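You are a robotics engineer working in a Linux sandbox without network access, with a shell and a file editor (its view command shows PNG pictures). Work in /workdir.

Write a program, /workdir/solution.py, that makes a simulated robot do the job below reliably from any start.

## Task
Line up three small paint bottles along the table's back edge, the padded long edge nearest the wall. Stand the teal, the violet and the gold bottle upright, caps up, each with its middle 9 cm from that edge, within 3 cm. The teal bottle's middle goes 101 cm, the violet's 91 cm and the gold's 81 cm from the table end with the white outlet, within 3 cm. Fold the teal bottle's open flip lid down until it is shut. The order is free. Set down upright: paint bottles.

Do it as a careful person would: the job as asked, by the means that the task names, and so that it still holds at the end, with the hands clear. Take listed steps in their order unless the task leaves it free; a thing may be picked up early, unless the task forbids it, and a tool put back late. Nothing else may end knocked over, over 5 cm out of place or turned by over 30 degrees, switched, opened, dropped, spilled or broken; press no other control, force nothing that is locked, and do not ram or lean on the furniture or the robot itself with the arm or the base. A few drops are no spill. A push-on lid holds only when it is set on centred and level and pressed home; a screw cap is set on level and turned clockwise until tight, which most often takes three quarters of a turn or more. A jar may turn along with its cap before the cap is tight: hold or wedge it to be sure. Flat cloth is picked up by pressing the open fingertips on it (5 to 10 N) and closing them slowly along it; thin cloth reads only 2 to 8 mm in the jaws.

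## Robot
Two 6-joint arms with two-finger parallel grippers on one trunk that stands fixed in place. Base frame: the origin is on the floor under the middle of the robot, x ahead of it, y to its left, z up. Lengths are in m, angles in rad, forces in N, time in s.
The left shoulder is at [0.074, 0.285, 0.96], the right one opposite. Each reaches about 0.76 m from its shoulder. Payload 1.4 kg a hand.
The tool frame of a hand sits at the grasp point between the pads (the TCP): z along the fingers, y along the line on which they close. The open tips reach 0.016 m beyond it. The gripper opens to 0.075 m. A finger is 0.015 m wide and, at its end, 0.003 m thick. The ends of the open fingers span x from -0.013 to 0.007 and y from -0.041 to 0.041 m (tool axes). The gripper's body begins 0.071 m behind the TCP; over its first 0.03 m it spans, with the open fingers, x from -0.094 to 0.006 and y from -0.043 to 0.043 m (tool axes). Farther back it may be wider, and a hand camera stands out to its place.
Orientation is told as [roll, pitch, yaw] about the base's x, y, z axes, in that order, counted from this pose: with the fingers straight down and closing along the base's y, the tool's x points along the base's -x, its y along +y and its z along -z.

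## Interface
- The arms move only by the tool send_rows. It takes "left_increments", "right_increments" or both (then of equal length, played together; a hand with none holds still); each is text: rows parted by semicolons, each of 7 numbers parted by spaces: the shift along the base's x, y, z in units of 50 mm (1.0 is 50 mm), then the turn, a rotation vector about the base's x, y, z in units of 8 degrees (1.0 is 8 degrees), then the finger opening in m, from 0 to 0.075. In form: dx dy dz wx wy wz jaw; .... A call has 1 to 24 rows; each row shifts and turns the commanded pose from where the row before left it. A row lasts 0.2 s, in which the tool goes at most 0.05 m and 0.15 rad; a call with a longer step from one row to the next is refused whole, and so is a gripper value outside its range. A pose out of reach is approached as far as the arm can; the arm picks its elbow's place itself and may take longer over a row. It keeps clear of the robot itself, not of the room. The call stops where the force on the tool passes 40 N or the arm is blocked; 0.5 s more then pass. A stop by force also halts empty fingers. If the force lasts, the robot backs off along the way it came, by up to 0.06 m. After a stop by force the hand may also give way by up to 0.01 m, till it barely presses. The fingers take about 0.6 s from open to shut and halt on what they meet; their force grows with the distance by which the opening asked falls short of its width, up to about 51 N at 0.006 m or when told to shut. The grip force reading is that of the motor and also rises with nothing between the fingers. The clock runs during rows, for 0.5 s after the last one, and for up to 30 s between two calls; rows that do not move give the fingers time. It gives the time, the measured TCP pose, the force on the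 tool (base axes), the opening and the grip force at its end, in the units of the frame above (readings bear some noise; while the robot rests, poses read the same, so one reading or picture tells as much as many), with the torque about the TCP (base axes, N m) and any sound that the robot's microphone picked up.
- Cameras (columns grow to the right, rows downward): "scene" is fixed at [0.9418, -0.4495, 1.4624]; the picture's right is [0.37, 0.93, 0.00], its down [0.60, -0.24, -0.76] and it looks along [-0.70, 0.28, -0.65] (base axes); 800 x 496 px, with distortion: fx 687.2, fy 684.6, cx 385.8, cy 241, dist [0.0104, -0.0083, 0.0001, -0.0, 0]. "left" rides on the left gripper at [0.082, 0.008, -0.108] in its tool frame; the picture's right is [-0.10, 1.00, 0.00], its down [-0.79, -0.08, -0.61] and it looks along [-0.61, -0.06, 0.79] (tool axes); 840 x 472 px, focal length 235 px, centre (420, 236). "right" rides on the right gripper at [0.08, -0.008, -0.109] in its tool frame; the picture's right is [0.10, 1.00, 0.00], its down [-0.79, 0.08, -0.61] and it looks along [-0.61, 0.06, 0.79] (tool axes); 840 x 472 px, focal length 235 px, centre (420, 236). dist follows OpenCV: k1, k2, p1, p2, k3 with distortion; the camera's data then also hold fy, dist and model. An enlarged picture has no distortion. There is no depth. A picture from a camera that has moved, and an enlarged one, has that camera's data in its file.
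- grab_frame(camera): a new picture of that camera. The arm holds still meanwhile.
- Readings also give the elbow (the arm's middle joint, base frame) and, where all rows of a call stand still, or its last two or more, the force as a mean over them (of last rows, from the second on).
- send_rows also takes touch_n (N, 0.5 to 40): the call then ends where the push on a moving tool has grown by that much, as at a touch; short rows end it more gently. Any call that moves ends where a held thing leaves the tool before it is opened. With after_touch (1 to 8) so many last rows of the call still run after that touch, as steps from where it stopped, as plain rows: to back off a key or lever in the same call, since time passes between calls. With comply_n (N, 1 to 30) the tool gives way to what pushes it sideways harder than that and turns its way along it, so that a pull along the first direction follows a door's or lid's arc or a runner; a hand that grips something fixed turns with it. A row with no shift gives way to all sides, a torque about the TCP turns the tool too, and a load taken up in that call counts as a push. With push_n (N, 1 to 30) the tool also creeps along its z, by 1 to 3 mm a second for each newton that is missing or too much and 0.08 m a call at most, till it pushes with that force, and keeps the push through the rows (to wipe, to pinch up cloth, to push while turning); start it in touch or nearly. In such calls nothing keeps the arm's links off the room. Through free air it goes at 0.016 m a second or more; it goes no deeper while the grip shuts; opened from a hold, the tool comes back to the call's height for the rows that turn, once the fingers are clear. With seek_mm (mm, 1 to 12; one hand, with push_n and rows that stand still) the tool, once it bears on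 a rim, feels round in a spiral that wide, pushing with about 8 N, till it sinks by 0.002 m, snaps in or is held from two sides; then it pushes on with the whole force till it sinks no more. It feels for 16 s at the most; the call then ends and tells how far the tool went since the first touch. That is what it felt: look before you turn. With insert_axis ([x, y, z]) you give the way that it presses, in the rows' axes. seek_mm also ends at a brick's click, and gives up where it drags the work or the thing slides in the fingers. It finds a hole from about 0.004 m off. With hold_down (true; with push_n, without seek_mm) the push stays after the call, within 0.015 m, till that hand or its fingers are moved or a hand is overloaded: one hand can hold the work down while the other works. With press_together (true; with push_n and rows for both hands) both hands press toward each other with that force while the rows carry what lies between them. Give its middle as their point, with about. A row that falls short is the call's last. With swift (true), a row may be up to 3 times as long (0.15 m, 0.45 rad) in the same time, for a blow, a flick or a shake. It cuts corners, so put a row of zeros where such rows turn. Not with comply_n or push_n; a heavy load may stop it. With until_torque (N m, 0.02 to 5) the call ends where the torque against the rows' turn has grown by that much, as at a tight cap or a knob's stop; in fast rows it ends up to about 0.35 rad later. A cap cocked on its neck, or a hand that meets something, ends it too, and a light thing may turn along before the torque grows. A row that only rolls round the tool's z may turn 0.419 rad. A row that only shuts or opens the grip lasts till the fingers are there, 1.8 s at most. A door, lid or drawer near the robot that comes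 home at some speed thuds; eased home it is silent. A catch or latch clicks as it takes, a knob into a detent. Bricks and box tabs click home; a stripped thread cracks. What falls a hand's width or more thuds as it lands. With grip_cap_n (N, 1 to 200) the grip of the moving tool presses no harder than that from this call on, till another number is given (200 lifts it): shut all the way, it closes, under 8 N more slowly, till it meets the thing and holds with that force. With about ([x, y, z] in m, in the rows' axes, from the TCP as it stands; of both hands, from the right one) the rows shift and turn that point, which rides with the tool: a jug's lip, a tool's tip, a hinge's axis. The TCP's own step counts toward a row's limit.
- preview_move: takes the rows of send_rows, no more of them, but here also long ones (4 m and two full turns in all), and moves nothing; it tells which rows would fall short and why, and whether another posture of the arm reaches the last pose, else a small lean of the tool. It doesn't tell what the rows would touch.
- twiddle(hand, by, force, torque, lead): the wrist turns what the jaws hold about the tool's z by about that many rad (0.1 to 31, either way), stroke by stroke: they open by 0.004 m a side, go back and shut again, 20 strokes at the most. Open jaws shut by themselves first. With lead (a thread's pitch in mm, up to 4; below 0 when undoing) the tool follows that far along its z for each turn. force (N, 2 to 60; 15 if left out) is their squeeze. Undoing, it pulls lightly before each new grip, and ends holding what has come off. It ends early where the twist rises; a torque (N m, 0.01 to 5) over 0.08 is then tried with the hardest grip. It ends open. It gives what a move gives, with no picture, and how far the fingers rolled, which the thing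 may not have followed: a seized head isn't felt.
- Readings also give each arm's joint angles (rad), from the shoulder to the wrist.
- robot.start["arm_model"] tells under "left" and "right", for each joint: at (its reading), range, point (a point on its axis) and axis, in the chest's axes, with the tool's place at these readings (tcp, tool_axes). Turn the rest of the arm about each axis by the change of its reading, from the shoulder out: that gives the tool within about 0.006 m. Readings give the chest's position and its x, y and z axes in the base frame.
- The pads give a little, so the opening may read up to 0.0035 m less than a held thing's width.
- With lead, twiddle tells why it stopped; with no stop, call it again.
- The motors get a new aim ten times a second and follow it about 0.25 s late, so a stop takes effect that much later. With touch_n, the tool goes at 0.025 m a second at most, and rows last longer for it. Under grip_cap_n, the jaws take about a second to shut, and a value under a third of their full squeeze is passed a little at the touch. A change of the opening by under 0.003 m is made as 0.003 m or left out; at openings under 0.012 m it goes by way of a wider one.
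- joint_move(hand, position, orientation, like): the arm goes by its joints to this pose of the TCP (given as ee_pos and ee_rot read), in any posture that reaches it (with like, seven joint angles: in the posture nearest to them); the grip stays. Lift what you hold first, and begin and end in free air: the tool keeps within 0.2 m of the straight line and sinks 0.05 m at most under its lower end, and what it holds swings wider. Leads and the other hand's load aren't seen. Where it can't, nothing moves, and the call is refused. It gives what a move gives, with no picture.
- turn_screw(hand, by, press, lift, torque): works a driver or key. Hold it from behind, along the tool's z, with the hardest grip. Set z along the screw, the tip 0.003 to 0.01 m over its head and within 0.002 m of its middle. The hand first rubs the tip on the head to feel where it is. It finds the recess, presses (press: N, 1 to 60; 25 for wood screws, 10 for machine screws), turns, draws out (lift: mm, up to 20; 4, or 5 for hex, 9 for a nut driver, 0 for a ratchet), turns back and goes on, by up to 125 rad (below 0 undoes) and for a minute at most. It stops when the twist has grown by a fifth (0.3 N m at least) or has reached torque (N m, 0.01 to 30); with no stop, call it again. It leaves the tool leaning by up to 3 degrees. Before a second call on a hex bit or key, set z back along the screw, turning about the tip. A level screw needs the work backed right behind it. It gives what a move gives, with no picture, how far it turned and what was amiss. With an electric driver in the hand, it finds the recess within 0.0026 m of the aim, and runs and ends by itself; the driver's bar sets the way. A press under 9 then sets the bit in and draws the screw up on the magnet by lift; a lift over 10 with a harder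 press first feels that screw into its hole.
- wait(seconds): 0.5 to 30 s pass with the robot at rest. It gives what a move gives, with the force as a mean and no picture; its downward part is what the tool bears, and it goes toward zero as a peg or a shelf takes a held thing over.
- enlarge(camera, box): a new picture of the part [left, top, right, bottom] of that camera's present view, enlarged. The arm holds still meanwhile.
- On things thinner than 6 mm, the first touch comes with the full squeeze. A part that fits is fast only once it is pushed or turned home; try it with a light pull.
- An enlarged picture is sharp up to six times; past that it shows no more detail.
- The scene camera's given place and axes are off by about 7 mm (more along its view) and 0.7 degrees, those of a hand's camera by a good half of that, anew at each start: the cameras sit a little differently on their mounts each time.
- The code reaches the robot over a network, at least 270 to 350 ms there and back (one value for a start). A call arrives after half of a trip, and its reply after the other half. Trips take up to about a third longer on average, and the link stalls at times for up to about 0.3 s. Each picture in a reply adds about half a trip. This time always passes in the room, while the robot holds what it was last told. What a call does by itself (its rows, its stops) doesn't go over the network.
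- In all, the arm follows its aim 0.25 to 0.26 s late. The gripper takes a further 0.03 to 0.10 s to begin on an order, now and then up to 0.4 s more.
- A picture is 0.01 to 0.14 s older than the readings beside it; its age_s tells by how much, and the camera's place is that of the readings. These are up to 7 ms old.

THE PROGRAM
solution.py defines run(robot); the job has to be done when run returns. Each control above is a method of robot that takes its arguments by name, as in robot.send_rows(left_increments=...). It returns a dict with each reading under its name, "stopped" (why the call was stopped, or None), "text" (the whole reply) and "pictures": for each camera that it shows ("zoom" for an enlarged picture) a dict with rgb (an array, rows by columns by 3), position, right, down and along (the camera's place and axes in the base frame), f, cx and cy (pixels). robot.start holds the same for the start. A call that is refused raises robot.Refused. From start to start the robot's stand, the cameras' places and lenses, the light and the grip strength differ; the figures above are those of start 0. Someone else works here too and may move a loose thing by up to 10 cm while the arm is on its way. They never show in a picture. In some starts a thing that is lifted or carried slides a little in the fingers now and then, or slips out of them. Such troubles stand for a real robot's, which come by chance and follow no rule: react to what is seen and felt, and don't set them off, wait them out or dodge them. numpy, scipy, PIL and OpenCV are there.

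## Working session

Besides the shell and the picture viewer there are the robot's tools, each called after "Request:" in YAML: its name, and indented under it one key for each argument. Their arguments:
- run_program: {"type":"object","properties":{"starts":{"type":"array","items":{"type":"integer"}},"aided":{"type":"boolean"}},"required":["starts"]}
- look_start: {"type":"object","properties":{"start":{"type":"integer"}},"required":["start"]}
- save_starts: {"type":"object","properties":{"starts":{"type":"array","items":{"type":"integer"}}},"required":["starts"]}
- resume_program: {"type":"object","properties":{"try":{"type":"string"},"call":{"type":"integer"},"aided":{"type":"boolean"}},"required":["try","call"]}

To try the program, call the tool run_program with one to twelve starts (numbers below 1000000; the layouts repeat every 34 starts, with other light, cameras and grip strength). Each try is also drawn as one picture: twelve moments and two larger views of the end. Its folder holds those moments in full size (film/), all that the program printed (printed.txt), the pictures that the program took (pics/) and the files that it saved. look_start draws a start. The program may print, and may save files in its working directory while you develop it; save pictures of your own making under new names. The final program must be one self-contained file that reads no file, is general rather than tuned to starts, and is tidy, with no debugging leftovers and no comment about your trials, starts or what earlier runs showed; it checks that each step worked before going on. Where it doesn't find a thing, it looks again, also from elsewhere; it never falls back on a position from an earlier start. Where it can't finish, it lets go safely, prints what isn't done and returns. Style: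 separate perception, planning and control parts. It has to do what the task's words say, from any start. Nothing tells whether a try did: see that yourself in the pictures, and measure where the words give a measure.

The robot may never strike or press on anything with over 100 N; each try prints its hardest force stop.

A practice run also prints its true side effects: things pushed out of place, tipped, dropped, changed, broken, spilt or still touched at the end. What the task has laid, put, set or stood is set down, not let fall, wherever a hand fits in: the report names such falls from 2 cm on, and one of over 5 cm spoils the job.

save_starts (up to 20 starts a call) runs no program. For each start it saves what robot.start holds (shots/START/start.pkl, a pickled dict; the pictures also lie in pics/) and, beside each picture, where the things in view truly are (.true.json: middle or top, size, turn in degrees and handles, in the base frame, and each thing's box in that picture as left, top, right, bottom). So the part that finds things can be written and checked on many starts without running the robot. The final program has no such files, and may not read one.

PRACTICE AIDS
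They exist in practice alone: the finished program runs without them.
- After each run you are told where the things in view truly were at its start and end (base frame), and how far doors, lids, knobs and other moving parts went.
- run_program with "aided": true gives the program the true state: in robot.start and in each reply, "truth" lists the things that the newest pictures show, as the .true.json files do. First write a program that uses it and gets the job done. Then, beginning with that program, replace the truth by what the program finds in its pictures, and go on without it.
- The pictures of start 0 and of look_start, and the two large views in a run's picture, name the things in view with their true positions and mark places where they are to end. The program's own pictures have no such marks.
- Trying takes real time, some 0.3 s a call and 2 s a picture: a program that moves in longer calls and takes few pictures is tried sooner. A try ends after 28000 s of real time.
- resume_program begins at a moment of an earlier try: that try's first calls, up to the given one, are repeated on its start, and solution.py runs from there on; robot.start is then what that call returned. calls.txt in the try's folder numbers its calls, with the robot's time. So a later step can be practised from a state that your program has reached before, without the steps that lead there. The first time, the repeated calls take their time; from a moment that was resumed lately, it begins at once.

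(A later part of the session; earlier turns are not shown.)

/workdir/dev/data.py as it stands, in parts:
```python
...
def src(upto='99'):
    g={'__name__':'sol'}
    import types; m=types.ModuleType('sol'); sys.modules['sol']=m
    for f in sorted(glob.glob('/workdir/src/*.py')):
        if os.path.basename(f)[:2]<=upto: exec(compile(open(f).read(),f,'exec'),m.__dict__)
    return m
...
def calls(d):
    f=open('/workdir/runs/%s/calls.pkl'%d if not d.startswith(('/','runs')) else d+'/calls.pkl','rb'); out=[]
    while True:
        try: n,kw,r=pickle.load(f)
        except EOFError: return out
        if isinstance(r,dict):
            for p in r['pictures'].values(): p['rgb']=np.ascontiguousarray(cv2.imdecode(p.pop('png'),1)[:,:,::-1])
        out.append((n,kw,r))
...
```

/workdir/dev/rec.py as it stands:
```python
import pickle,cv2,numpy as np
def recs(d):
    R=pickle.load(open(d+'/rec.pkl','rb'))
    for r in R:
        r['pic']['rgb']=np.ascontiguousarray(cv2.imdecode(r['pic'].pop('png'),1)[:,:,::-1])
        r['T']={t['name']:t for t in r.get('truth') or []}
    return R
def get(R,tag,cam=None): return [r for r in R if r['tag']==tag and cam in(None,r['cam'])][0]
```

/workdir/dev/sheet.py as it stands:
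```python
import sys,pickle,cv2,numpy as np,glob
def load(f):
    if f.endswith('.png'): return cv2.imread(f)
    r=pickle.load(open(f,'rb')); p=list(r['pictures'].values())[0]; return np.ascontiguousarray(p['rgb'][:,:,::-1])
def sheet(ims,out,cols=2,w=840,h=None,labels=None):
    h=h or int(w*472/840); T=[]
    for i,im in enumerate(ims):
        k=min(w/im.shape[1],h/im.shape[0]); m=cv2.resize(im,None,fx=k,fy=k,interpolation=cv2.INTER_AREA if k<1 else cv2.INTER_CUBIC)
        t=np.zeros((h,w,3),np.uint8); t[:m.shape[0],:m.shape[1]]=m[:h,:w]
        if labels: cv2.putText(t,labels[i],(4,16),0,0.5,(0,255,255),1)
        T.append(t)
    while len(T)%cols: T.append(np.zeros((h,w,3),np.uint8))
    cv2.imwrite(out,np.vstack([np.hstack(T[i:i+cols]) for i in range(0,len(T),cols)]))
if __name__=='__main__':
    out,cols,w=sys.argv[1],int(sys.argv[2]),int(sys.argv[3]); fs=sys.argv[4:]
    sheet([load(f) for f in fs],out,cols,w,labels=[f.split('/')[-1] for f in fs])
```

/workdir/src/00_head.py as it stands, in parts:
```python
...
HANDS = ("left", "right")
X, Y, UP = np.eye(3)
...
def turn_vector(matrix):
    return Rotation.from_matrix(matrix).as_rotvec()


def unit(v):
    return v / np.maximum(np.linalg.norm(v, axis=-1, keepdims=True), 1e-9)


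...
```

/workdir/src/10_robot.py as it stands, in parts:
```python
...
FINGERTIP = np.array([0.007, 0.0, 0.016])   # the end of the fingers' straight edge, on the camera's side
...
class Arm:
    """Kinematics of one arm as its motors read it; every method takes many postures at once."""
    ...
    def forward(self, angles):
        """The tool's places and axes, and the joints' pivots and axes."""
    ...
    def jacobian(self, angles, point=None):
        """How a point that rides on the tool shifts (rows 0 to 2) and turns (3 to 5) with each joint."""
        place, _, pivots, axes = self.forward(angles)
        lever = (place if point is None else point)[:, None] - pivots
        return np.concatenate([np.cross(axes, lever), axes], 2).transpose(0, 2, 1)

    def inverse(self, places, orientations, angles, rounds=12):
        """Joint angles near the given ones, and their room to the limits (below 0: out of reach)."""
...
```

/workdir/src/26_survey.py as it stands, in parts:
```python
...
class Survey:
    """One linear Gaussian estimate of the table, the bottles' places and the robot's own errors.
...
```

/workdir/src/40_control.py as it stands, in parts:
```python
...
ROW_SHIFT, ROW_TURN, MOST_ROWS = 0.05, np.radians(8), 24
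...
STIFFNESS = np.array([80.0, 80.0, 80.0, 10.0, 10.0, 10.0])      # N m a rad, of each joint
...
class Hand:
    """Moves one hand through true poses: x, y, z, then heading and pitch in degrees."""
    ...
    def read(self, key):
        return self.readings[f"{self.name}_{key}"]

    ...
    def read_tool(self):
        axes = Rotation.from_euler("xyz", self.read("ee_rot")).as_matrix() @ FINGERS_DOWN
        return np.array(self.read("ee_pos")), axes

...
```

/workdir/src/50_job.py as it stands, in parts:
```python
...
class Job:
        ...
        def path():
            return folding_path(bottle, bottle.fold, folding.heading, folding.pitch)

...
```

```bash
cd /workdir; cat > /tmp/pr3.py <<'E'
import sys; sys.path.insert(0,'/workdir/dev')
from data import *
from scipy.spatial.transform import Rotation as R
S=src('40')
for d in ('014_start0','014_start6','014_start5'):
    C=calls(d); print(d); seen=0; st=C[0][2]
    arm=S.Arm(st['arm_model']['left'],np.array(st['chest position']))
    p=np.array(st['left_ee_pos']); Q=R.from_euler('xyz',st['left_ee_rot']); hist=[]
    for i,(n,k,r) in enumerate(C):
        if n!='send_rows' or not isinstance(r,dict): continue
        if 'left_increments' in k:
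            rows=np.array([[float(x) for x in q.split()] for q in k['left_increments'].split(';')])
            for row in rows: p=p+row[:3]*.05; Q=R.from_rotvec(np.radians(8)*row[3:6])*Q
            q=np.array(r['left_joint angles'])[S.JOINTS]
            qc,_=arm.inverse(p[None],(Q.as_matrix()@S.FINGERS_DOWN)[None],q[None],40)
            hist.append((i,p.copy(),Q,qc[0],q,np.array(r['left_ee_pos']),np.array(r['right_ee_pos'])))
            if r.get('stopped') or r.get('heard'):
                for h in hist[-2:]:
                    m=hist[-2]
                    print(h[0],'cmd',h[1],'lag',(h[1]-m[5])*1000,'%.0f'%np.linalg.norm((h[1]-m[5])*1000),'dq',h[3]-m[4],'rel right',(h[1]-h[6])*1000)
                seen+=1
                if seen>2: break
            if r.get('stopped'): p=np.array(r['left_ee_pos']); Q=R.from_euler('xyz',r['left_ee_rot'])
E
python /tmp/pr3.py; grep -n "" runs/011_start1/log.txt | cut -c1-220 | sed -n 1,60p
```

```text
014_start0
115 cmd [ 0.326 -0.119  0.802] lag [-24.197  40.005 -78.383] 91 dq [-0.     0.061  0.034  0.183 -0.     0.003] rel right [-22.898  22.305  -8.983]
116 cmd [ 0.319 -0.108  0.785] lag [-31.106  51.657 -95.337] 113 dq [-0.001  0.077  0.04   0.229 -0.001  0.002] rel right [-29.906  34.057 -26.137]
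144 cmd [ 0.333 -0.108  0.793] lag [-24.545  46.777 -81.543] 97 dq [-0.006  0.063  0.052  0.17   0.012 -0.006] rel right [-17.145  32.577 -24.543]
145 cmd [ 0.326 -0.096  0.777] lag [-31.49   58.725 -97.481] 118 dq [-0.008  0.076  0.059  0.218  0.011 -0.007] rel right [-24.39   45.125 -40.781]
173 cmd [ 0.34  -0.117  0.814] lag [-18.794  35.92  -63.705] 76 dq [-0.001  0.042  0.046  0.136  0.002 -0.012] rel right [-9.495 23.32  -4.805]
174 cmd [ 0.334 -0.105  0.797] lag [-25.213  47.92  -80.252] 97 dq [-0.003  0.053  0.057  0.18  -0.003 -0.014] rel right [-16.013  35.62  -21.452]
014_start6
116 cmd [ 0.352 -0.123  0.813] lag [-15.224  18.375 -43.939] 50 dq [0.004 0.044 0.01  0.096 0.    0.007] rel right [-3.124 18.775 -4.439]
117 cmd [ 0.344 -0.113  0.796] lag [-22.744  28.072 -61.011] 71 dq [0.006 0.06  0.016 0.139 0.001 0.009] rel right [-10.744  28.872 -21.711]
142 cmd [ 0.356 -0.111  0.802] lag [-17.097  24.388 -51.547] 60 dq [-0.002  0.052  0.018  0.105 -0.004  0.008] rel right [ -0.197  31.088 -22.547]
143 cmd [ 0.349 -0.101  0.786] lag [-24.352  34.966 -67.631] 80 dq [-0.003  0.066  0.024  0.149 -0.005  0.007] rel right [ -7.752  42.266 -38.931]
169 cmd [ 0.361 -0.109  0.805] lag [-17.258  24.276 -49.569] 58 dq [-0.002  0.046  0.021  0.105 -0.012  0.005] rel right [  4.342  32.576 -20.669]
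170 cmd [ 0.353 -0.099  0.789] lag [-25.079  34.59  -65.377] 78 dq [-0.001  0.059  0.03   0.147 -0.014  0.006] rel right [ -3.779  43.19  -36.777]
014_start5
114 cmd [ 0.324 -0.094  0.859] lag [-11.549  17.767 -41.791] 47 dq [-0.002  0.029  0.021  0.096 -0.002  0.002] rel right [-26.749  -7.333  50.909]
115 cmd [ 0.318 -0.085  0.841] lag [-17.346  27.34  -59.955] 68 dq [-0.004  0.043  0.03   0.143 -0.003  0.   ] rel right [-32.346   1.94   32.745]
1:t=105.2 left to [ 0.3977 -0.1208  0.8824] err mm [ 1.  -3.5  7.8] deg [-1.2 -1.1 -0.3] F [-1.5, -0.5, 9.8] w 0.0083 0.1 stop None []
2: [] [-1.77, -0.32, 9.25] xy [  0.3  -1.5 -13.9]
3:    teal bottle lid {'centre': [0.409, -0.106, 0.865], 'axis': [-0.93, -0.37, 0.06], 'pivot': [0.404, -0.093, 0.862], 'now': 5.9}
4:    teal paint bottle {'centre': [0.405, -0.104, 0.811], 'yaw': 22.0, 'tilt': 4}
5:t=107.6 left to [ 0.3982 -0.1213  0.8822] err mm [ 0.5 -3.3  7.5] deg [-1.2 -1.  -0.4] F [-2.2, -0.7, 9.4] w 0.0083 0.3 stop None []
6: [] [-1.89, -0.89, 9.85] xy [  0.3  -1.8 -14.4]
7:    teal bottle lid {'centre': [0.41, -0.106, 0.865], 'axis': [-0.93, -0.37, 0.05], 'pivot': [0.404, -0.094, 0.863], 'now': 5.9}
8:    teal paint bottle {'centre': [0.406, -0.105, 0.811], 'yaw': 22.0, 'tilt': 5}
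9:t=110.1 left to [ 0.3982 -0.121   0.8817] err mm [ 0.3 -3.7  7.5] deg [-1.1 -1.  -0.4] F [-2.1, 0.0, 11.2] w 0.0083 0.1 stop None []
10: [] [-2.1, -0.79, 11.18] xy [  0.1  -1.9 -14.9]
11:    teal bottle lid {'centre': [0.41, -0.107, 0.865], 'axis': [-0.93, -0.37, 0.05], 'pivot': [0.405, -0.095, 0.863], 'now': 5.6}
12:    teal paint bottle {'centre': [0.406, -0.105, 0.811], 'yaw': 22.0, 'tilt': 5}
13:t=112.5 left to [ 0.3984 -0.1209  0.8812] err mm [-0.3 -3.3  6.9] deg [-1.1 -1.  -0.6] F [-2.2, -1.1, 12.2] w 0.0083 0.6 stop None []
14: [] [-2.89, -1.15, 11.95] xy [ -0.3  -1.4 -16. ]
15:    teal bottle lid {'centre': [0.41, -0.107, 0.865], 'axis': [-0.93, -0.37, 0.05], 'pivot': [0.405, -0.095, 0.863], 'now': 5.4}
16:    teal paint bottle {'centre': [0.406, -0.105, 0.811], 'yaw': 22.0, 'tilt': 5}
17:t=115.0 left to [ 0.3988 -0.1214  0.8801] err mm [-0.8 -3.   5.8] deg [-0.9 -0.8 -0.5] F [-3.4, -0.2, 11.2] w 0.0083 0.2 stop None []
18: [] [-3.86, -0.66, 12.1] xy [ -0.4  -1.6 -18.2]
19:    teal bottle lid {'centre': [0.41, -0.108, 0.864], 'axis': [-0.93, -0.38, 0.05], 'pivot': [0.405, -0.095, 0.863], 'now': 1.0}
20:    teal paint bottle {'centre': [0.406, -0.105, 0.811], 'yaw': 22.0, 'tilt': 5}
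21:t=117.5 left to [ 0.3989 -0.1212  0.8779] err mm [-0.7 -3.   7.6] deg [-1.  -1.  -0.7] F [-4.3, -0.6, 14.1] w 0.0083 0.5 stop None []
22:ick ['heard'] [-4.35, -0.33, 14.61] xy [ -0.2  -1.4 -18.6]
23:    teal bottle lid {'centre': [0.411, -0.108, 0.864], 'axis': [-0.93, -0.37, 0.05], 'pivot': [0.406, -0.095, 0.863], 'now': 0.7}
24:    teal paint bottle {'centre': [0.407, -0.105, 0.811], 'yaw': 22.0, 'tilt': 5}
25:clock: 117.5
26:left_ee_pos: [0.3982, -0.1242, 0.8855]
27:left_ee_rot: [1.319, -1.436, -2.571]
28:left_force: [-4.3, -0.6, 14.1]
29:left_mean force: [-4.35, -0.33, 14.61]
30:left_torque: [0.24, 0.25, 0.09]
31:left_grip_width: 0.0083
32:left_grasp_force: 0.5
33:left_joint angles: [0.764, 0.719, 0.0, 2.159, -1.271, 1.087, -0.147]
34:left_elbow: [0.1998, 0.1661, 1.159]
35:right_ee_pos: [0.4016, -0.1018, 0.8174]
36:right_ee_rot: [0.007, 0.887, -1.229]
37:right_force: [-1.5, 0.8, 0.1]
38:right_mean force: [-2.33, 0.41, 0.63]
39:right_torque: [-0.07, 0.06, 0.02]
40:right_grip_width: 0.0313
41:right_grasp_force: 56.0
42:right_joint angles: [0.127, 0.887, 0.0, 1.644, 0.855, 0.71, 1.246]
43:right_elbow: [0.2831, -0.2711, 1.1269]
44:left joints allow a turn about the tool's z of: [1.92, -2.269]
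45:chest position: [-0.0002, 0.0, 0.96]
46:chest axes: [[1.0, 0.0, 0.0002], [0.0, 1.0, 0.0], [-0.0002, 0.0, 1.0]]
47:heard: click
48:    teal bottle lid {'centre': [0.411, -0.108, 0.864], 'axis': [-0.93, -0.37, 0.05], 'pivot': [0.406, -0.095, 0.863], 'now': 0.6}
49:    teal paint bottle {'centre': [0.407, -0.105, 0.811], 'yaw': 22.0, 'tilt': 5}
```

```bash
cd /workdir; python - <<'E'
import sys; sys.path.insert(0,'/workdir/dev')
from data import *
C=calls('014_start6')
for i in (115,116,117): print(i,C[i][1])
E
sed -n 112,120p runs/014_start6/calls.txt | cut -c1-160
cat > solution.py <<'E'
def run(robot):
    f=open('log.txt','w',buffering=1)
    def P(*a): print(*a,file=f)
    row='-0.0752 0.09697 -0.17072 0.194 0.131 0 0.008'
    for n in (1,2,4,8,14):
        r=robot.preview_move(left_increments=';'.join([row]*n)); P(n,r['text'])
    small='-0.0376 0.0485 -0.08536 0.097 0.0655 0 0.008'
    for k in range(16):
        r=robot.send_rows(left_increments=small)
        P(k,r['left_ee_pos'],r['left_force'],r['left_joint angles'],r['stopped'],r.get('heard'))
        if r['stopped']: break
E
```

```text
115 {'left_increments': '-0.06190 0.08938 -0.18544 0.19161 0.13253 -0.00079 0.00800;-0.06190 0.08938 -0.18544 0.19161 0.13253 -0.00079 0.00800;-0.00000 0.00000 -0.00000 0.00000 0.00000 -0.00000 0.00800'}
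116 {'left_increments': '-0.06708 0.09376 -0.17835 0.19158 0.13257 -0.00070 0.00800;-0.06708 0.09376 -0.17835 0.19158 0.13257 -0.00070 0.00800;-0.00000 0.00000 -0.00000 0.00000 0.00000 -0.00000 0.00800'}
117 {'left_increments': '-0.07520 0.09697 -0.17072 0.19156 0.13261 -0.00060 0.00800;-0.07520 0.09697 -0.17072 0.19156 0.13261 -0.00060 0.00800;-0.00000 0.00000 -0.00000 0.00000 0.00000 -0.00000 0.00800'}
112 225.4 s send_rows
113 225.7 s grab_frame
114 228.4 s send_rows
115 229.9 s send_rows
116 231.3 s send_rows
117 233.3 s send_rows
118 236.5 s send_rows
119 236.8 s grab_frame
120 241.0 s send_rows
```

Request:
resume_program:
  try: "014_start6"
  call: 116
  aided: true

```text
start 6: the program ran to its end; ended at 241 s after 12 calls; force stops 0; side effects: bottle teal is still touched; picture: runs/015_start6/film.png
truly, at the start (base frame, m): teal paint bottle middle [0.497, -0.211, 0.779], turned 92.0 degrees; padded table back top [0.335, -0.05, 0.762], turned 90.0 degrees; teal bottle lid middle [0.432, -0.213, 0.765], turned to 87.5 degrees (shut 0.0, open 150.0); violet paint bottle middle [0.508, -0.107, 0.778], turned 94.0 degrees; gold paint bottle middle [0.505, 0.095, 0.778], turned 92.0 degrees; teal bottle cap middle [0.453, -0.212, 0.78], turned 92.0 degrees; copper jar cap middle [0.5, -0.38, 0.856], turned 90.0 degrees; berry bottle lid middle [0.4, 0.25, 0.863], turned to -0.0 degrees (shut 0.0, open 150.0); berry bottle cap middle [0.4, 0.25, 0.853], turned 90.0 degrees; copper paint jar middle [0.5, -0.38, 0.811], turned 90.0 degrees; gold bottle lid middle [0.451, 0.093, 0.778], turned to 0.0 degrees (shut 0.0, open 150.0); violet bottle lid middle [0.455, -0.111, 0.778], turned to 0.0 degrees (shut 0.0, open 150.0);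 gold bottle cap middle [0.461, 0.093, 0.778], turned 92.0 degrees; violet bottle cap middle [0.465, -0.11, 0.778], turned 94.0 degrees; berry paint bottle middle [0.4, 0.25, 0.81], turned 90.0 degrees; water spray bottle middle [0.345, -0.583, 0.874], turned 90.0 degrees
truly, at the end (base frame, m): teal paint bottle middle [0.356, -0.142, 0.81], turned 14.0 degrees; padded table back top [0.335, -0.05, 0.762], turned 90.0 degrees; teal bottle lid middle [0.356, -0.143, 0.863], turned to -0.0 degrees (shut 0.0, open 150.0); violet paint bottle middle [0.355, -0.05, 0.81], turned 25.0 degrees; gold paint bottle middle [0.356, 0.052, 0.81], turned -113.0 degrees; teal bottle cap middle [0.356, -0.143, 0.853], turned 14.0 degrees; violet bottle cap middle [0.355, -0.05, 0.853], turned 25.0 degrees; violet bottle lid middle [0.355, -0.05, 0.863], turned to -0.0 degrees (shut 0.0, open 150.0); gold bottle cap middle [0.356, 0.052, 0.853], turned -113.0 degrees; gold bottle lid middle [0.355, 0.052, 0.863], turned to -0.0 degrees (shut 0.0, open 150.0); violet stir stick middle [0.618, -0.123, 0.83], turned -19.0 degrees; violet paint cup middle [0.624, -0.106, 0.806], turned 90.0 degrees; copper jar cap middle [0.5, -0.38, 0.856], turned 90.0 degrees; copper paint jar middle [0.5, -0.38, 0.811], turned 90.0 degrees; teal paint cup middle [0.629, -0.204, 0.806], turned 90.0 degrees; teal stir stick middle [0.628, -0.223, 0.83], turned -2.0 degrees
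truly, parts that move: teal bottle lid turns from 0 (shut) to 150 (open) degrees: 87.5 at the start, -0 to 87.5 on the way, -0 at the end; berry bottle lid turns from 0 (shut) to 150 (open) degrees: -0 at the start, -0 to -0 on the way, -0 at the end; gold bottle lid turns from 0 (shut) to 150 (open) degrees: 0 at the start, 0 to 0 on the way, -0 at the end; violet bottle lid turns from 0 (shut) to 150 (open) degrees: 0 at the start, 0 to 0 on the way, -0 at the end; medium pump slides from 0 (shut) to 18 (open) mm: -0 at the start, -0 to -0 on the way, -0 at the end
```

```bash
cd /workdir; cut -c1-330 runs/015_start6/log.txt
```

```text
1 every row is in reach
2 every row is in reach
4 every row is in reach
8 every row is in reach
14 every row is in reach
0 [0.3669, -0.1418, 0.8566] [-2.7, 4.5, 5.7] [0.97, 0.579, 0.0, 2.037, -0.604, 1.59, -0.023] None None
1 [0.3667, -0.1418, 0.8552] [-0.3, 1.7, 5.6] [0.972, 0.583, 0.0, 2.037, -0.609, 1.59, -0.023] None None
2 [0.3667, -0.1421, 0.8542] [-2.4, 3.7, 6.5] [0.972, 0.586, 0.0, 2.035, -0.606, 1.593, -0.023] None click
3 [0.3668, -0.1419, 0.854] [0.3, 2.2, 7.1] [0.972, 0.586, 0.0, 2.035, -0.606, 1.593, -0.023] None None
4 [0.3669, -0.142, 0.8538] [-2.4, 3.9, 8.1] [0.974, 0.586, 0.0, 2.033, -0.602, 1.595, -0.023] None None
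5 [0.3669, -0.1423, 0.8537] [-1.6, 4.4, 10.3] [0.976, 0.588, 0.0, 2.032, -0.6, 1.6, -0.024] None None
6 [0.3691, -0.1456, 0.8594] [-0.8, -0.7, -0.3] [0.974, 0.588, 0.0, 2.03, -0.628, 1.6, -0.017] stopped in row 1 (left hand): the arm was blocked; the commanded pose is now the measured one None
```

```bash
cd /workdir; cat > solution.py <<'E'
def run(robot):
    f=open('log.txt','w',buffering=1)
    def P(*a): print(*a,file=f)
    z='0 0 0 0 0 0 0.008'
    def T(r):
        for t in r.get('truth') or []:
            if t['name'] in('teal paint bottle','teal bottle lid'): P('    ',{k:t[k] for k in ('centre','tilt','now') if k in t})
    r=robot.start; P(r['left_ee_pos'],r['left_ee_rot'],r['left_force'])
    for F in (4,8,12,16,20,24):
        try: r=robot.send_rows(left_increments=';'.join([z]*6),push_n=F,insert_axis=[0,0,-1])
        except robot.Refused as e: P('refused',e); break
        P(F,r['clock'],r['left_ee_pos'],r['left_ee_rot'],r['left_force'],r['right_ee_pos'],r['stopped'],r.get('heard'))
        P('   ',r['text'].split('\n')[-2:])
        T(robot.grab_frame(camera='right'))
        if r['stopped']: break
E
```

```text
(no output)
```

Request:
resume_program:
  try: "014_start6"
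  call: 114
  aided: true

```text
start 6: the program ran to its end; ended at 245 s after 12 calls; force stops 0; side effects: bottle teal is still touched; picture: runs/016_start6/film.png
truly, at the start (base frame, m): teal paint bottle middle [0.497, -0.211, 0.779], turned 92.0 degrees; padded table back top [0.335, -0.05, 0.762], turned 90.0 degrees; teal bottle lid middle [0.432, -0.213, 0.765], turned to 87.5 degrees (shut 0.0, open 150.0); violet paint bottle middle [0.508, -0.107, 0.778], turned 94.0 degrees; gold paint bottle middle [0.505, 0.095, 0.778], turned 92.0 degrees; teal bottle cap middle [0.453, -0.212, 0.78], turned 92.0 degrees; copper jar cap middle [0.5, -0.38, 0.856], turned 90.0 degrees; berry bottle lid middle [0.4, 0.25, 0.863], turned to -0.0 degrees (shut 0.0, open 150.0); berry bottle cap middle [0.4, 0.25, 0.853], turned 90.0 degrees; copper paint jar middle [0.5, -0.38, 0.811], turned 90.0 degrees; gold bottle lid middle [0.451, 0.093, 0.778], turned to 0.0 degrees (shut 0.0, open 150.0); violet bottle lid middle [0.455, -0.111, 0.778], turned to 0.0 degrees (shut 0.0, open 150.0); gold bottle cap middle [0.461, 0.093, 0.778], turned 92.0 degrees; violet bottle cap middle [0.465, -0.11, 0.778], turned 94.0 degrees; berry paint bottle middle [0.4, 0.25, 0.81], turned 90.0 degrees; water spray bottle middle [0.345, -0.583, 0.874], turned 90.0 degrees
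truly, at the end (base frame, m): teal paint bottle middle [0.363, -0.154, 0.812], turned 11.0 degrees; padded table back top [0.335, -0.05, 0.762], turned 90.0 degrees; teal bottle lid middle [0.369, -0.167, 0.863], turned to -0.0 degrees (shut 0.0, open 150.0); violet paint bottle middle [0.355, -0.05, 0.81], turned 25.0 degrees; gold paint bottle middle [0.356, 0.052, 0.81], turned -113.0 degrees; teal bottle cap middle [0.368, -0.164, 0.854], turned 11.0 degrees; violet bottle cap middle [0.355, -0.05, 0.853], turned 25.0 degrees; violet bottle lid middle [0.355, -0.05, 0.863], turned to -0.0 degrees (shut 0.0, open 150.0); gold bottle cap middle [0.356, 0.052, 0.853], turned -113.0 degrees; gold bottle lid middle [0.355, 0.052, 0.863], turned to -0.0 degrees (shut 0.0, open 150.0); copper jar cap middle [0.5, -0.38, 0.856], turned 90.0 degrees; copper paint jar middle [0.5, -0.38, 0.811], turned 90.0 degrees; violet stir stick middle [0.618, -0.123, 0.83], turned -19.0 degrees; teal stir stick middle [0.628, -0.223, 0.83], turned -2.0 degrees; violet paint cup middle [0.624, -0.106, 0.806], turned 90.0 degrees; teal paint cup middle [0.629, -0.204, 0.806], turned 90.0 degrees
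truly, parts that move: teal bottle lid turns from 0 (shut) to 150 (open) degrees: 87.5 at the start, -0 to 87.5 on the way, -0 at the end; berry bottle lid turns from 0 (shut) to 150 (open) degrees: -0 at the start, -0 to -0 on the way, -0 at the end; gold bottle lid turns from 0 (shut) to 150 (open) degrees: 0 at the start, 0 to 0 on the way, -0 at the end; violet bottle lid turns from 0 (shut) to 150 (open) degrees: 0 at the start, 0 to 0 on the way, -0 at the end; medium pump slides from 0 (shut) to 18 (open) mm: -0 at the start, -0 to -0 on the way, -0 at the end
```

```bash
cd /workdir; cut -c1-420 runs/016_start6/log.txt
```

```text
[0.3668, -0.142, 0.8594] [0.062, -1.136, -1.021] [-1.4, 2.2, 3.5]
4 230.5 [0.3703, -0.1475, 0.856] [0.068, -1.171, -1.024] [-0.9, 1.9, 3.9] [0.3547, -0.142, 0.818] None None
    ['chest position: [-0.0, -0.0002, 0.96]', 'chest axes: [[1.0, 0.0, 0.0], [0.0, 1.0, 0.0], [0.0, 0.0, 1.0]]']
     {'centre': [0.356, -0.142, 0.81], 'tilt': 0}
     {'centre': [0.356, -0.142, 0.865], 'now': 6.8}
8 233.1 [0.3744, -0.1522, 0.8525] [0.073, -1.213, -1.028] [-1.8, 2.3, 7.1] [0.3547, -0.142, 0.818] None None
    ['chest position: [-0.0001, -0.0002, 0.96]', 'chest axes: [[1.0, 0.0, 0.0001], [0.0, 1.0, 0.0], [-0.0001, 0.0, 1.0]]']
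     {'centre': [0.356, -0.142, 0.81], 'tilt': 0}
     {'centre': [0.356, -0.142, 0.865], 'now': 5.7}
12 235.7 [0.3784, -0.1592, 0.8482] [0.082, -1.272, -1.04] [-3.1, 4.9, 8.0] [0.3559, -0.1435, 0.8185] None click
    ['chest axes: [[1.0, 0.0, 0.0001], [0.0, 1.0, 0.0], [-0.0001, 0.0, 1.0]]', 'heard: click']
     {'centre': [0.357, -0.144, 0.81], 'tilt': 3}
     {'centre': [0.359, -0.147, 0.864], 'now': -0.0}
16 238.3 [0.3827, -0.1673, 0.8464] [0.124, -1.335, -1.086] [-5.2, 9.2, 13.4] [0.3577, -0.147, 0.8188] None None
    ['chest position: [-0.0002, -0.0001, 0.96]', 'chest axes: [[1.0, 0.0, 0.0002], [0.0, 1.0, -0.0001], [-0.0002, 0.0001, 1.0]]']
     {'centre': [0.359, -0.148, 0.811], 'tilt': 7}
     {'centre': [0.362, -0.154, 0.864], 'now': -0.0}
20 240.9 [0.3852, -0.1704, 0.8462] [0.239, -1.384, -1.201] [-9.4, 13.5, 17.5] [0.3597, -0.1487, 0.819] None None
    ['chest position: [-0.0003, 0.0, 0.96]', 'chest axes: [[1.0, 0.0, 0.0003], [0.0, 1.0, -0.0002], [-0.0003, 0.0002, 1.0]]']
     {'centre': [0.361, -0.15, 0.811], 'tilt': 8}
     {'centre': [0.364, -0.157, 0.864], 'now': -0.0}
24 244.1 [0.3932, -0.1862, 0.8571] [0.515, -1.518, -1.478] [-0.1, -0.5, -0.2] [0.3629, -0.1541, 0.8196] stopped in row 6 (left hand): the arm was blocked (hand on the other arm); the commanded pose is now the measured one None
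    ['stops so far: 1', 'stopped in row 6 (left hand): the arm was blocked (hand on the other arm); the commanded pose is now the measured one']
     {'centre': [0.363, -0.154, 0.812], 'tilt': 14}
     {'centre': [0.369, -0.167, 0.863], 'now': -0.0}
```

```bash
cd /workdir; cat > dev/presstest.py <<'E'
import sys; sys.path.insert(0,'/workdir/dev')
from data import *
d=sys.argv[1]; st=calls(d)[0][2]
body=''.join(open(f).read() for f in sorted(glob.glob('/workdir/src/*.py')))
open('/workdir/solution.py','w').write(body+'\nMODEL=%r\nCHEST=%r\n'%(st['arm_model'],st['chest position'])+open(sys.argv[2]).read())
E
cat > /tmp/t_press.py <<'E'
def run(robot):
    f=open('log.txt','w',buffering=1); np.set_printoptions(precision=1,suppress=True)
    def P(*a): print(*a,file=f)
    def T(r):
        P('    ',[{k:t[k] for k in ('centre','tilt','now') if k in t} for t in r.get('truth') or [] if t['name'] in('teal paint bottle','teal bottle lid')])
    S=Survey({h:Arm(MODEL[h],np.array(CHEST)) for h in HANDS}); H=Hand('left',robot,S,dict(robot.start)); H.jaw=0.008
    arm, angles = S.arms['left'], H.angles[None]
    (place,), (axes,), _, _ = arm.forward(angles)
    bend = -UP @ arm.jacobian(angles, (place + axes @ FINGERTIP)[None])[0, :3] / STIFFNESS
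    start, aim, trim = H.read_tool[0], (place, axes), np.zeros(3); A0=H.read_tool[1]
    for force in (3,6,9,12,15,18,21,24,20,16,12,8,4,0):
        (tp,), (ta,), _, _ = arm.forward(angles + force * bend)
        shift, twist = tp + trim - aim[0], turn_vector(ta @ aim[1].T); aim=(tp+trim,ta)
        sh=np.r_[np.full(3,1/3),0]
        rows=np.c_[np.outer(sh,shift)/ROW_SHIFT,np.outer(sh,twist)/ROW_TURN,np.full(len(sh),0.008)]
        r=robot.send_rows(left_increments=';'.join(' '.join('%.5f'%x for x in q) for q in rows),push_n=max(force,1),insert_axis=[0,0,-1])
        H.readings.update(r); drift=H.read_tool[0]-start; trim[:2]-=0.8*drift[:2]
        P(force,r['clock'],'drift',drift*1000,np.degrees(turn_vector(H.read_tool[1]@A0.T)),'trim',trim*1000,r['left_force'],r['stopped'],r.get('heard'))
        T(robot.grab_frame(camera='right'))
        if r['stopped']: break
E
python dev/presstest.py 014_start6 /tmp/t_press.py
```

```text
(no output)
```

Request:
resume_program:
  try: "014_start6"
  call: 114
  aided: true

```text
start 6: the program ran to its end; ended at 234 s after 4 calls; force stops 0; side effects: bottle teal is still touched; picture: runs/017_start6/film.png
truly, at the start (base frame, m): teal paint bottle middle [0.497, -0.211, 0.779], turned 92.0 degrees; padded table back top [0.335, -0.05, 0.762], turned 90.0 degrees; teal bottle lid middle [0.432, -0.213, 0.765], turned to 87.5 degrees (shut 0.0, open 150.0); violet paint bottle middle [0.508, -0.107, 0.778], turned 94.0 degrees; gold paint bottle middle [0.505, 0.095, 0.778], turned 92.0 degrees; teal bottle cap middle [0.453, -0.212, 0.78], turned 92.0 degrees; copper jar cap middle [0.5, -0.38, 0.856], turned 90.0 degrees; berry bottle lid middle [0.4, 0.25, 0.863], turned to -0.0 degrees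 (shut 0.0, open 150.0); berry bottle cap middle [0.4, 0.25, 0.853], turned 90.0 degrees; copper paint jar middle [0.5, -0.38, 0.811], turned 90.0 degrees; gold bottle lid middle [0.451, 0.093, 0.778], turned to 0.0 degrees (shut 0.0, open 150.0); violet bottle lid middle [0.455, -0.111, 0.778], turned to 0.0 degrees (shut 0.0, open 150.0); gold bottle cap middle [0.461, 0.093, 0.778], turned 92.0 degrees; violet bottle cap middle [0.465, -0.11, 0.778], turned 94.0 degrees; berry paint bottle middle [0.4, 0.25, 0.81], turned 90.0 degrees; water spray bottle middle [0.345, -0.583, 0.874], turned 90.0 degrees
truly, at the end (base frame, m): teal paint bottle middle [0.356, -0.142, 0.81], turned 14.0 degrees; padded table back top [0.335, -0.05, 0.762], turned 90.0 degrees; teal bottle lid middle [0.356, -0.142, 0.863], turned to -0.0 degrees (shut 0.0, open 150.0); violet paint bottle middle [0.355, -0.05, 0.81], turned 25.0 degrees; gold paint bottle middle [0.356, 0.052, 0.81], turned -113.0 degrees; teal bottle cap middle [0.356, -0.142, 0.853], turned 14.0 degrees; violet bottle cap middle [0.355, -0.05, 0.853], turned 25.0 degrees; violet bottle lid middle [0.355, -0.05, 0.863], turned to -0.0 degrees (shut 0.0, open 150.0); gold bottle cap middle [0.356, 0.052, 0.853], turned -113.0 degrees; gold bottle lid middle [0.355, 0.052, 0.863], turned to -0.0 degrees (shut 0.0, open 150.0); violet stir stick middle [0.618, -0.123, 0.83], turned -19.0 degrees; violet paint cup middle [0.624, -0.106, 0.806], turned 90.0 degrees; copper jar cap middle [0.5, -0.38, 0.856], turned 90.0 degrees; copper paint jar middle [0.5, -0.38, 0.811], turned 90.0 degrees; teal paint cup middle [0.629, -0.204, 0.806], turned 90.0 degrees; teal stir stick middle [0.628, -0.223, 0.83], turned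 -2.0 degrees
truly, parts that move: teal bottle lid turns from 0 (shut) to 150 (open) degrees: 87.5 at the start, -0 to 87.5 on the way, -0 at the end; berry bottle lid turns from 0 (shut) to 150 (open) degrees: -0 at the start, -0 to -0 on the way, -0 at the end; gold bottle lid turns from 0 (shut) to 150 (open) degrees: 0 at the start, 0 to 0 on the way, -0 at the end; violet bottle lid turns from 0 (shut) to 150 (open) degrees: 0 at the start, 0 to 0 on the way, -0 at the end
```

```bash
cd /workdir; cut -c1-260 runs/017_start6/log.txt
```

```text
3 230.1 drift [ 1.1 -1.1 -2.6] [-0.1 -0.3  0. ] trim [-0.9  0.9  0. ] [-1.5, 2.7, 6.4] None None
     [{'centre': [0.356, -0.142, 0.81], 'tilt': 0}, {'centre': [0.356, -0.142, 0.865], 'now': 5.7}]
6 232.8 drift [ 3.3 -3.8 -0.9] [-1.5 -0.8  0.1] trim [-3.5  3.9  0. ] [0.1, 0.1, -0.5] stopped in row 4 (left hand): the arm was blocked; the commanded pose is now the measured one click
     [{'centre': [0.356, -0.142, 0.81], 'tilt': 0}, {'centre': [0.356, -0.142, 0.863], 'now': -0.0}]
```

```bash
cd /workdir; cat > /tmp/t_press.py <<'E'
def run(robot):
    f=open('log.txt','w',buffering=1); np.set_printoptions(precision=1,suppress=True)
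    def P(*a): print(*a,file=f)
    def T(r):
        P('    ',[{k:t[k] for k in ('centre','tilt','now') if k in t} for t in r.get('truth') or [] if t['name'] in('teal paint bottle','teal bottle lid')])
    S=Survey({h:Arm(MODEL[h],np.array(CHEST)) for h in HANDS}); H=Hand('left',robot,S,dict(robot.start)); H.jaw=0.008
    arm, angles = S.arms['left'], H.angles[None]
    (place,), (axes,), _, _ = arm.forward(angles)
    bend = -UP @ arm.jacobian(angles, (place + axes @ FINGERTIP)[None])[0, :3] / STIFFNESS
    start, aim, trim = H.read_tool[0], (place, axes), np.zeros(3); A0=H.read_tool[1]; last=0
    for force in (3,6,9,12,15,18,21,24,20,16,12,8,4,0):
        (tp,), (ta,), _, _ = arm.forward(angles + force * bend)
        shift, twist = tp - aim[0], turn_vector(ta @ aim[1].T); aim=(tp,ta)
        way=unit(shift)*np.sign(force-last); last=force
        sh=np.r_[np.full(3,1/3),0,0]
        rows=np.c_[np.outer(sh,trim)/ROW_SHIFT,np.outer(sh,twist)/ROW_TURN,np.full(len(sh),0.008)]
        r=robot.send_rows(left_increments=';'.join(' '.join('%.5f'%x for x in q) for q in rows),push_n=float(max(force*-way[2],1)),insert_axis=[float(x) for x in way])
        H.readings.update(r); drift=H.read_tool[0]-start; trim[:2]=-0.8*drift[:2]
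        P(force,r['clock'],'way',way*10,'drift',drift*1000,np.degrees(turn_vector(H.read_tool[1]@A0.T)),r['left_force'],r['stopped'],r.get('heard'))
        T(robot.grab_frame(camera='right'))
        if r['stopped']: break
E
python dev/presstest.py 014_start6 /tmp/t_press.py
```

```text
(no output)
```

Request:
resume_program:
  try: "014_start6"
  call: 114
  aided: true

```text
start 6: the program ran to its end; ended at 239 s after 8 calls; force stops 0; side effects: bottle teal is still touched; bottle teal lid is still touched; picture: runs/018_start6/film.png
truly, at the start (base frame, m): teal paint bottle middle [0.497, -0.211, 0.779], turned 92.0 degrees; padded table back top [0.335, -0.05, 0.762], turned 90.0 degrees; teal bottle lid middle [0.432, -0.213, 0.765], turned to 87.5 degrees (shut 0.0, open 150.0); violet paint bottle middle [0.508, -0.107, 0.778], turned 94.0 degrees; gold paint bottle middle [0.505, 0.095, 0.778], turned 92.0 degrees; teal bottle cap middle [0.453, -0.212, 0.78], turned 92.0 degrees; copper jar cap middle [0.5, -0.38, 0.856], turned 90.0 degrees; berry bottle lid middle [0.4, 0.25, 0.863], turned to -0.0 degrees (shut 0.0, open 150.0); berry bottle cap middle [0.4, 0.25, 0.853], turned 90.0 degrees; copper paint jar middle [0.5, -0.38, 0.811], turned 90.0 degrees; gold bottle lid middle [0.451, 0.093, 0.778], turned to 0.0 degrees (shut 0.0, open 150.0); violet bottle lid middle [0.455, -0.111, 0.778], turned to 0.0 degrees (shut 0.0, open 150.0); gold bottle cap middle [0.461, 0.093, 0.778], turned 92.0 degrees; violet bottle cap middle [0.465, -0.11, 0.778], turned 94.0 degrees; berry paint bottle middle [0.4, 0.25, 0.81], turned 90.0 degrees; water spray bottle middle [0.345, -0.583, 0.874], turned 90.0 degrees
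truly, at the end (base frame, m): teal paint bottle middle [0.356, -0.142, 0.81], turned 14.0 degrees; padded table back top [0.335, -0.05, 0.762], turned 90.0 degrees; teal bottle lid middle [0.356, -0.141, 0.866], turned to 13.1 degrees (shut 0.0, open 150.0); violet paint bottle middle [0.355, -0.05, 0.81], turned 25.0 degrees; gold paint bottle middle [0.356, 0.052, 0.81], turned -113.0 degrees; teal bottle cap middle [0.356, -0.142, 0.853], turned 14.0 degrees; violet bottle cap middle [0.355, -0.05, 0.853], turned 25.0 degrees; violet bottle lid middle [0.355, -0.05, 0.863], turned to -0.0 degrees (shut 0.0, open 150.0); gold bottle cap middle [0.356, 0.052, 0.853], turned -113.0 degrees; gold bottle lid middle [0.355, 0.052, 0.863], turned to -0.0 degrees (shut 0.0, open 150.0); violet stir stick middle [0.618, -0.123, 0.83], turned -19.0 degrees; copper jar cap middle [0.5, -0.38, 0.856], turned 90.0 degrees; violet paint cup middle [0.624, -0.106, 0.806], turned 90.0 degrees; copper paint jar middle [0.5, -0.38, 0.811], turned 90.0 degrees; teal paint cup middle [0.629, -0.204, 0.806], turned 90.0 degrees; teal stir stick middle [0.628, -0.223, 0.83], turned -2.0 degrees
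truly, parts that move: teal bottle lid turns from 0 (shut) to 150 (open) degrees: 87.5 at the start, 5.4 to 87.5 on the way, 13.1 at the end; berry bottle lid turns from 0 (shut) to 150 (open) degrees: -0 at the start, -0 to -0 on the way, -0 at the end; gold bottle lid turns from 0 (shut) to 150 (open) degrees: 0 at the start, 0 to 0 on the way, -0 at the end; violet bottle lid turns from 0 (shut) to 150 (open) degrees: 0 at the start, 0 to 0 on the way, -0 at the end
```

```bash
cd /workdir; cut -c1-260 runs/018_start6/log.txt
```

```text
3 230.3 way [-2.9  4.3 -8.6] drift [ 1.8 -2.  -0.5] [2.8 1.7 0.1] [0.9, -1.1, 2.9] None None
     [{'centre': [0.356, -0.142, 0.81], 'tilt': 0}, {'centre': [0.356, -0.142, 0.865], 'now': 7.1}]
6 232.8 way [-3.3  4.8 -8.1] drift [ 1.9 -2.2 -0.9] [4.8 3.1 0.2] [0.1, 0.5, 3.7] None None
     [{'centre': [0.356, -0.142, 0.81], 'tilt': 0}, {'centre': [0.356, -0.142, 0.865], 'now': 6.2}]
9 235.2 way [-3.7  5.3 -7.6] drift [ 1.5 -1.8 -0.9] [6.9 4.4 0.1] [2.4, -2.9, 4.6] None None
     [{'centre': [0.356, -0.142, 0.81], 'tilt': 0}, {'centre': [0.356, -0.142, 0.865], 'now': 5.4}]
12 238.1 way [-4.   5.8 -7.1] drift [ 4.  -5.   5.1] [7.9 5.2 0.3] [-0.2, -0.5, -0.4] stopped in row 5 (left hand): the arm was blocked; the commanded pose is now the measured one None
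     [{'centre': [0.356, -0.142, 0.81], 'tilt': 0}, {'centre': [0.356, -0.141, 0.866], 'now': 13.1}]
```

```bash
cd /workdir
cat /tmp/p1.py | head -50; ls /tmp/world_*; cat dev/trace.py
```

```text
import os; os.environ['OMP_NUM_THREADS']='1'
import sys,time; sys.path.insert(0,'/workdir/dev')
from data import *
S=src('50')
def world(d):
    W=pickle.load(open('/tmp/world_%s.pkl'%d,'rb'))
    class R: start=W['st']
    J=S.Job(R); sv=J.survey; sv.state,sv.doubt=W['state'],W['doubt']; J.hands['left'].readings.update(W['rd']); J.side=1
    Cl=S.Clutter.__new__(S.Clutter); Cl.corner,Cl.distances=W['corner'],W['dist']
    B={k:S.Bottle(**b) for k,b in W['B'].items()}; B['teal']=S.replace(B['teal'],fold=S.UP)
    J.planner=S.Planner(sv,J.hands,Cl,B); return J
def show(p): return p and '%.1f %s grasp %s release %s'%(p.cost,p.hand,p.grasp,p.release)
if __name__=='__main__':
  for d in('012_start0','012_start5'):
    J=world(d); P=J.planner; sv=J.survey
    for h in S.HANDS:
        L=np.vstack([J.for_side(h,S.LOOKOUTS),J.for_side(h,S.TO_THE_END,sv['edge'])]); a=sv.true_arm(h)
        print(h,J.hands[h].pose,a.inverse(L[:,:3],S.posture(L[:,3],L[:,4]),np.tile(a.home,(len(L),1)),60)[1])
    for c in S.ORDER:
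        t=time.time(); p=P.stand(P.bottles[c],J.goal(c)); print(d,c,show(p),'%.1fs'%(time.time()-t))
        if p:
            path,cost=P.route(p.hand,J.hands[p.hand].pose,S.backed_off(p.grasp,S.HOVER),S.OPEN_JAW); print('   to',cost)
            P.bottles[c]=p.outcome
    t=time.time(); F=P.foldings(P.bottles['teal']); fold=P.bottles['teal'].fold; print('fold',S.heading_of(fold),len(F),'%.1fs'%(time.time()-t))
    for f in sorted(F,key=lambda f:f.cost_for(fold))[:4]: print('  ',f.cost,f.cost_for(fold),f.holder,f.hold,f.heading,f.pitch)
/tmp/world_012_start0.pkl
/tmp/world_012_start1.pkl
/tmp/world_012_start12.pkl
/tmp/world_012_start5.pkl


# ---- dev only: tracing ----
import time as _time
def _fmt(x):
    if isinstance(x, Bottle):
        t = REC.truth.get(x.colour + ' paint bottle')
        return '<%s m%s a%s L%.2f%s%s>' % (x.colour, x.middle, x.axis.round(2), x.likeness, '' if x.fold is None else ' fold%s' % x.fold.round(2),
                                         ' err%s tilt%s' % (((x.middle - t['centre']) * 1e3).round(0), t['tilt']) if t else '')
    if isinstance(x, Transfer): return '<T %.1f %s %s %s -> %s>' % (x.cost, x.hand, x.bottle.colour, x.grasp, x.release)
    if isinstance(x, Hand): return x.name
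    if isinstance(x, View): return 'view:%s' % x.hand
    if isinstance(x, dict): return ' '.join(_fmt(v) for v in x.values())
    if isinstance(x, (list, tuple)): return '[' + ' '.join(_fmt(v) for v in x[:4]) + ']'
    if isinstance(x, np.ndarray) and x.ndim > 1: return '..%s' % x[-1]
    if isinstance(x, float): return '%.4f' % x
    return str(x)
def _trace(cls, name, args=True, more=None):
    f = getattr(cls, name)
    def g(self, *a, **k):
        n, t = REC.n, _time.process_time()
        try: r = f(self, *a, **k)
        except Trouble as e: print('#%d-%d %s TROUBLE %s' % (n, REC.n, name, e)); raise
        print('#%d-%d %s(%s) -> %s %s [%.1fs]' % (n, REC.n, name, ' '.join(_fmt(x) for x in a) if args is True else args(a) if args else '', _fmt(r), more(self) if more else '', _time.process_time() - t))
        return r
    setattr(cls, name, g)
_hand = lambda h: '%s at %s w%.4f' % (h.name, h.pose, h.read('grip_width'))
for _n in ('sight', 'sight_held', 'sight_from_side'): _trace(Eyes, _n, lambda a: a[0])
_trace(Eyes, 'find_all', False); _trace(Eyes, 'find_end')
_trace(Planner, 'stand', lambda a: a[0].colour); _trace(Planner, 'fetch', lambda a: a[0].colour)
for _n in ('move', 'set_jaw', 'lower', 'press'): _trace(Hand, _n, lambda a: _fmt(a[0]), _hand)
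_trace(Job, 'measure_table', False, lambda j: 'table %.4f edge %.4f end %.4f' % tuple(j.survey[k] for k in ('table', 'edge', 'end')))
_trace(Job, 'shut_lid', lambda a: str(a[1])); _trace(Job, 'do', False, lambda j: 'table %.4f edge %.4f end %.4f clock %.0f' % (*(j.survey[k] for k in ('table', 'edge', 'end')), j.hands['left'].readings['clock']))
```

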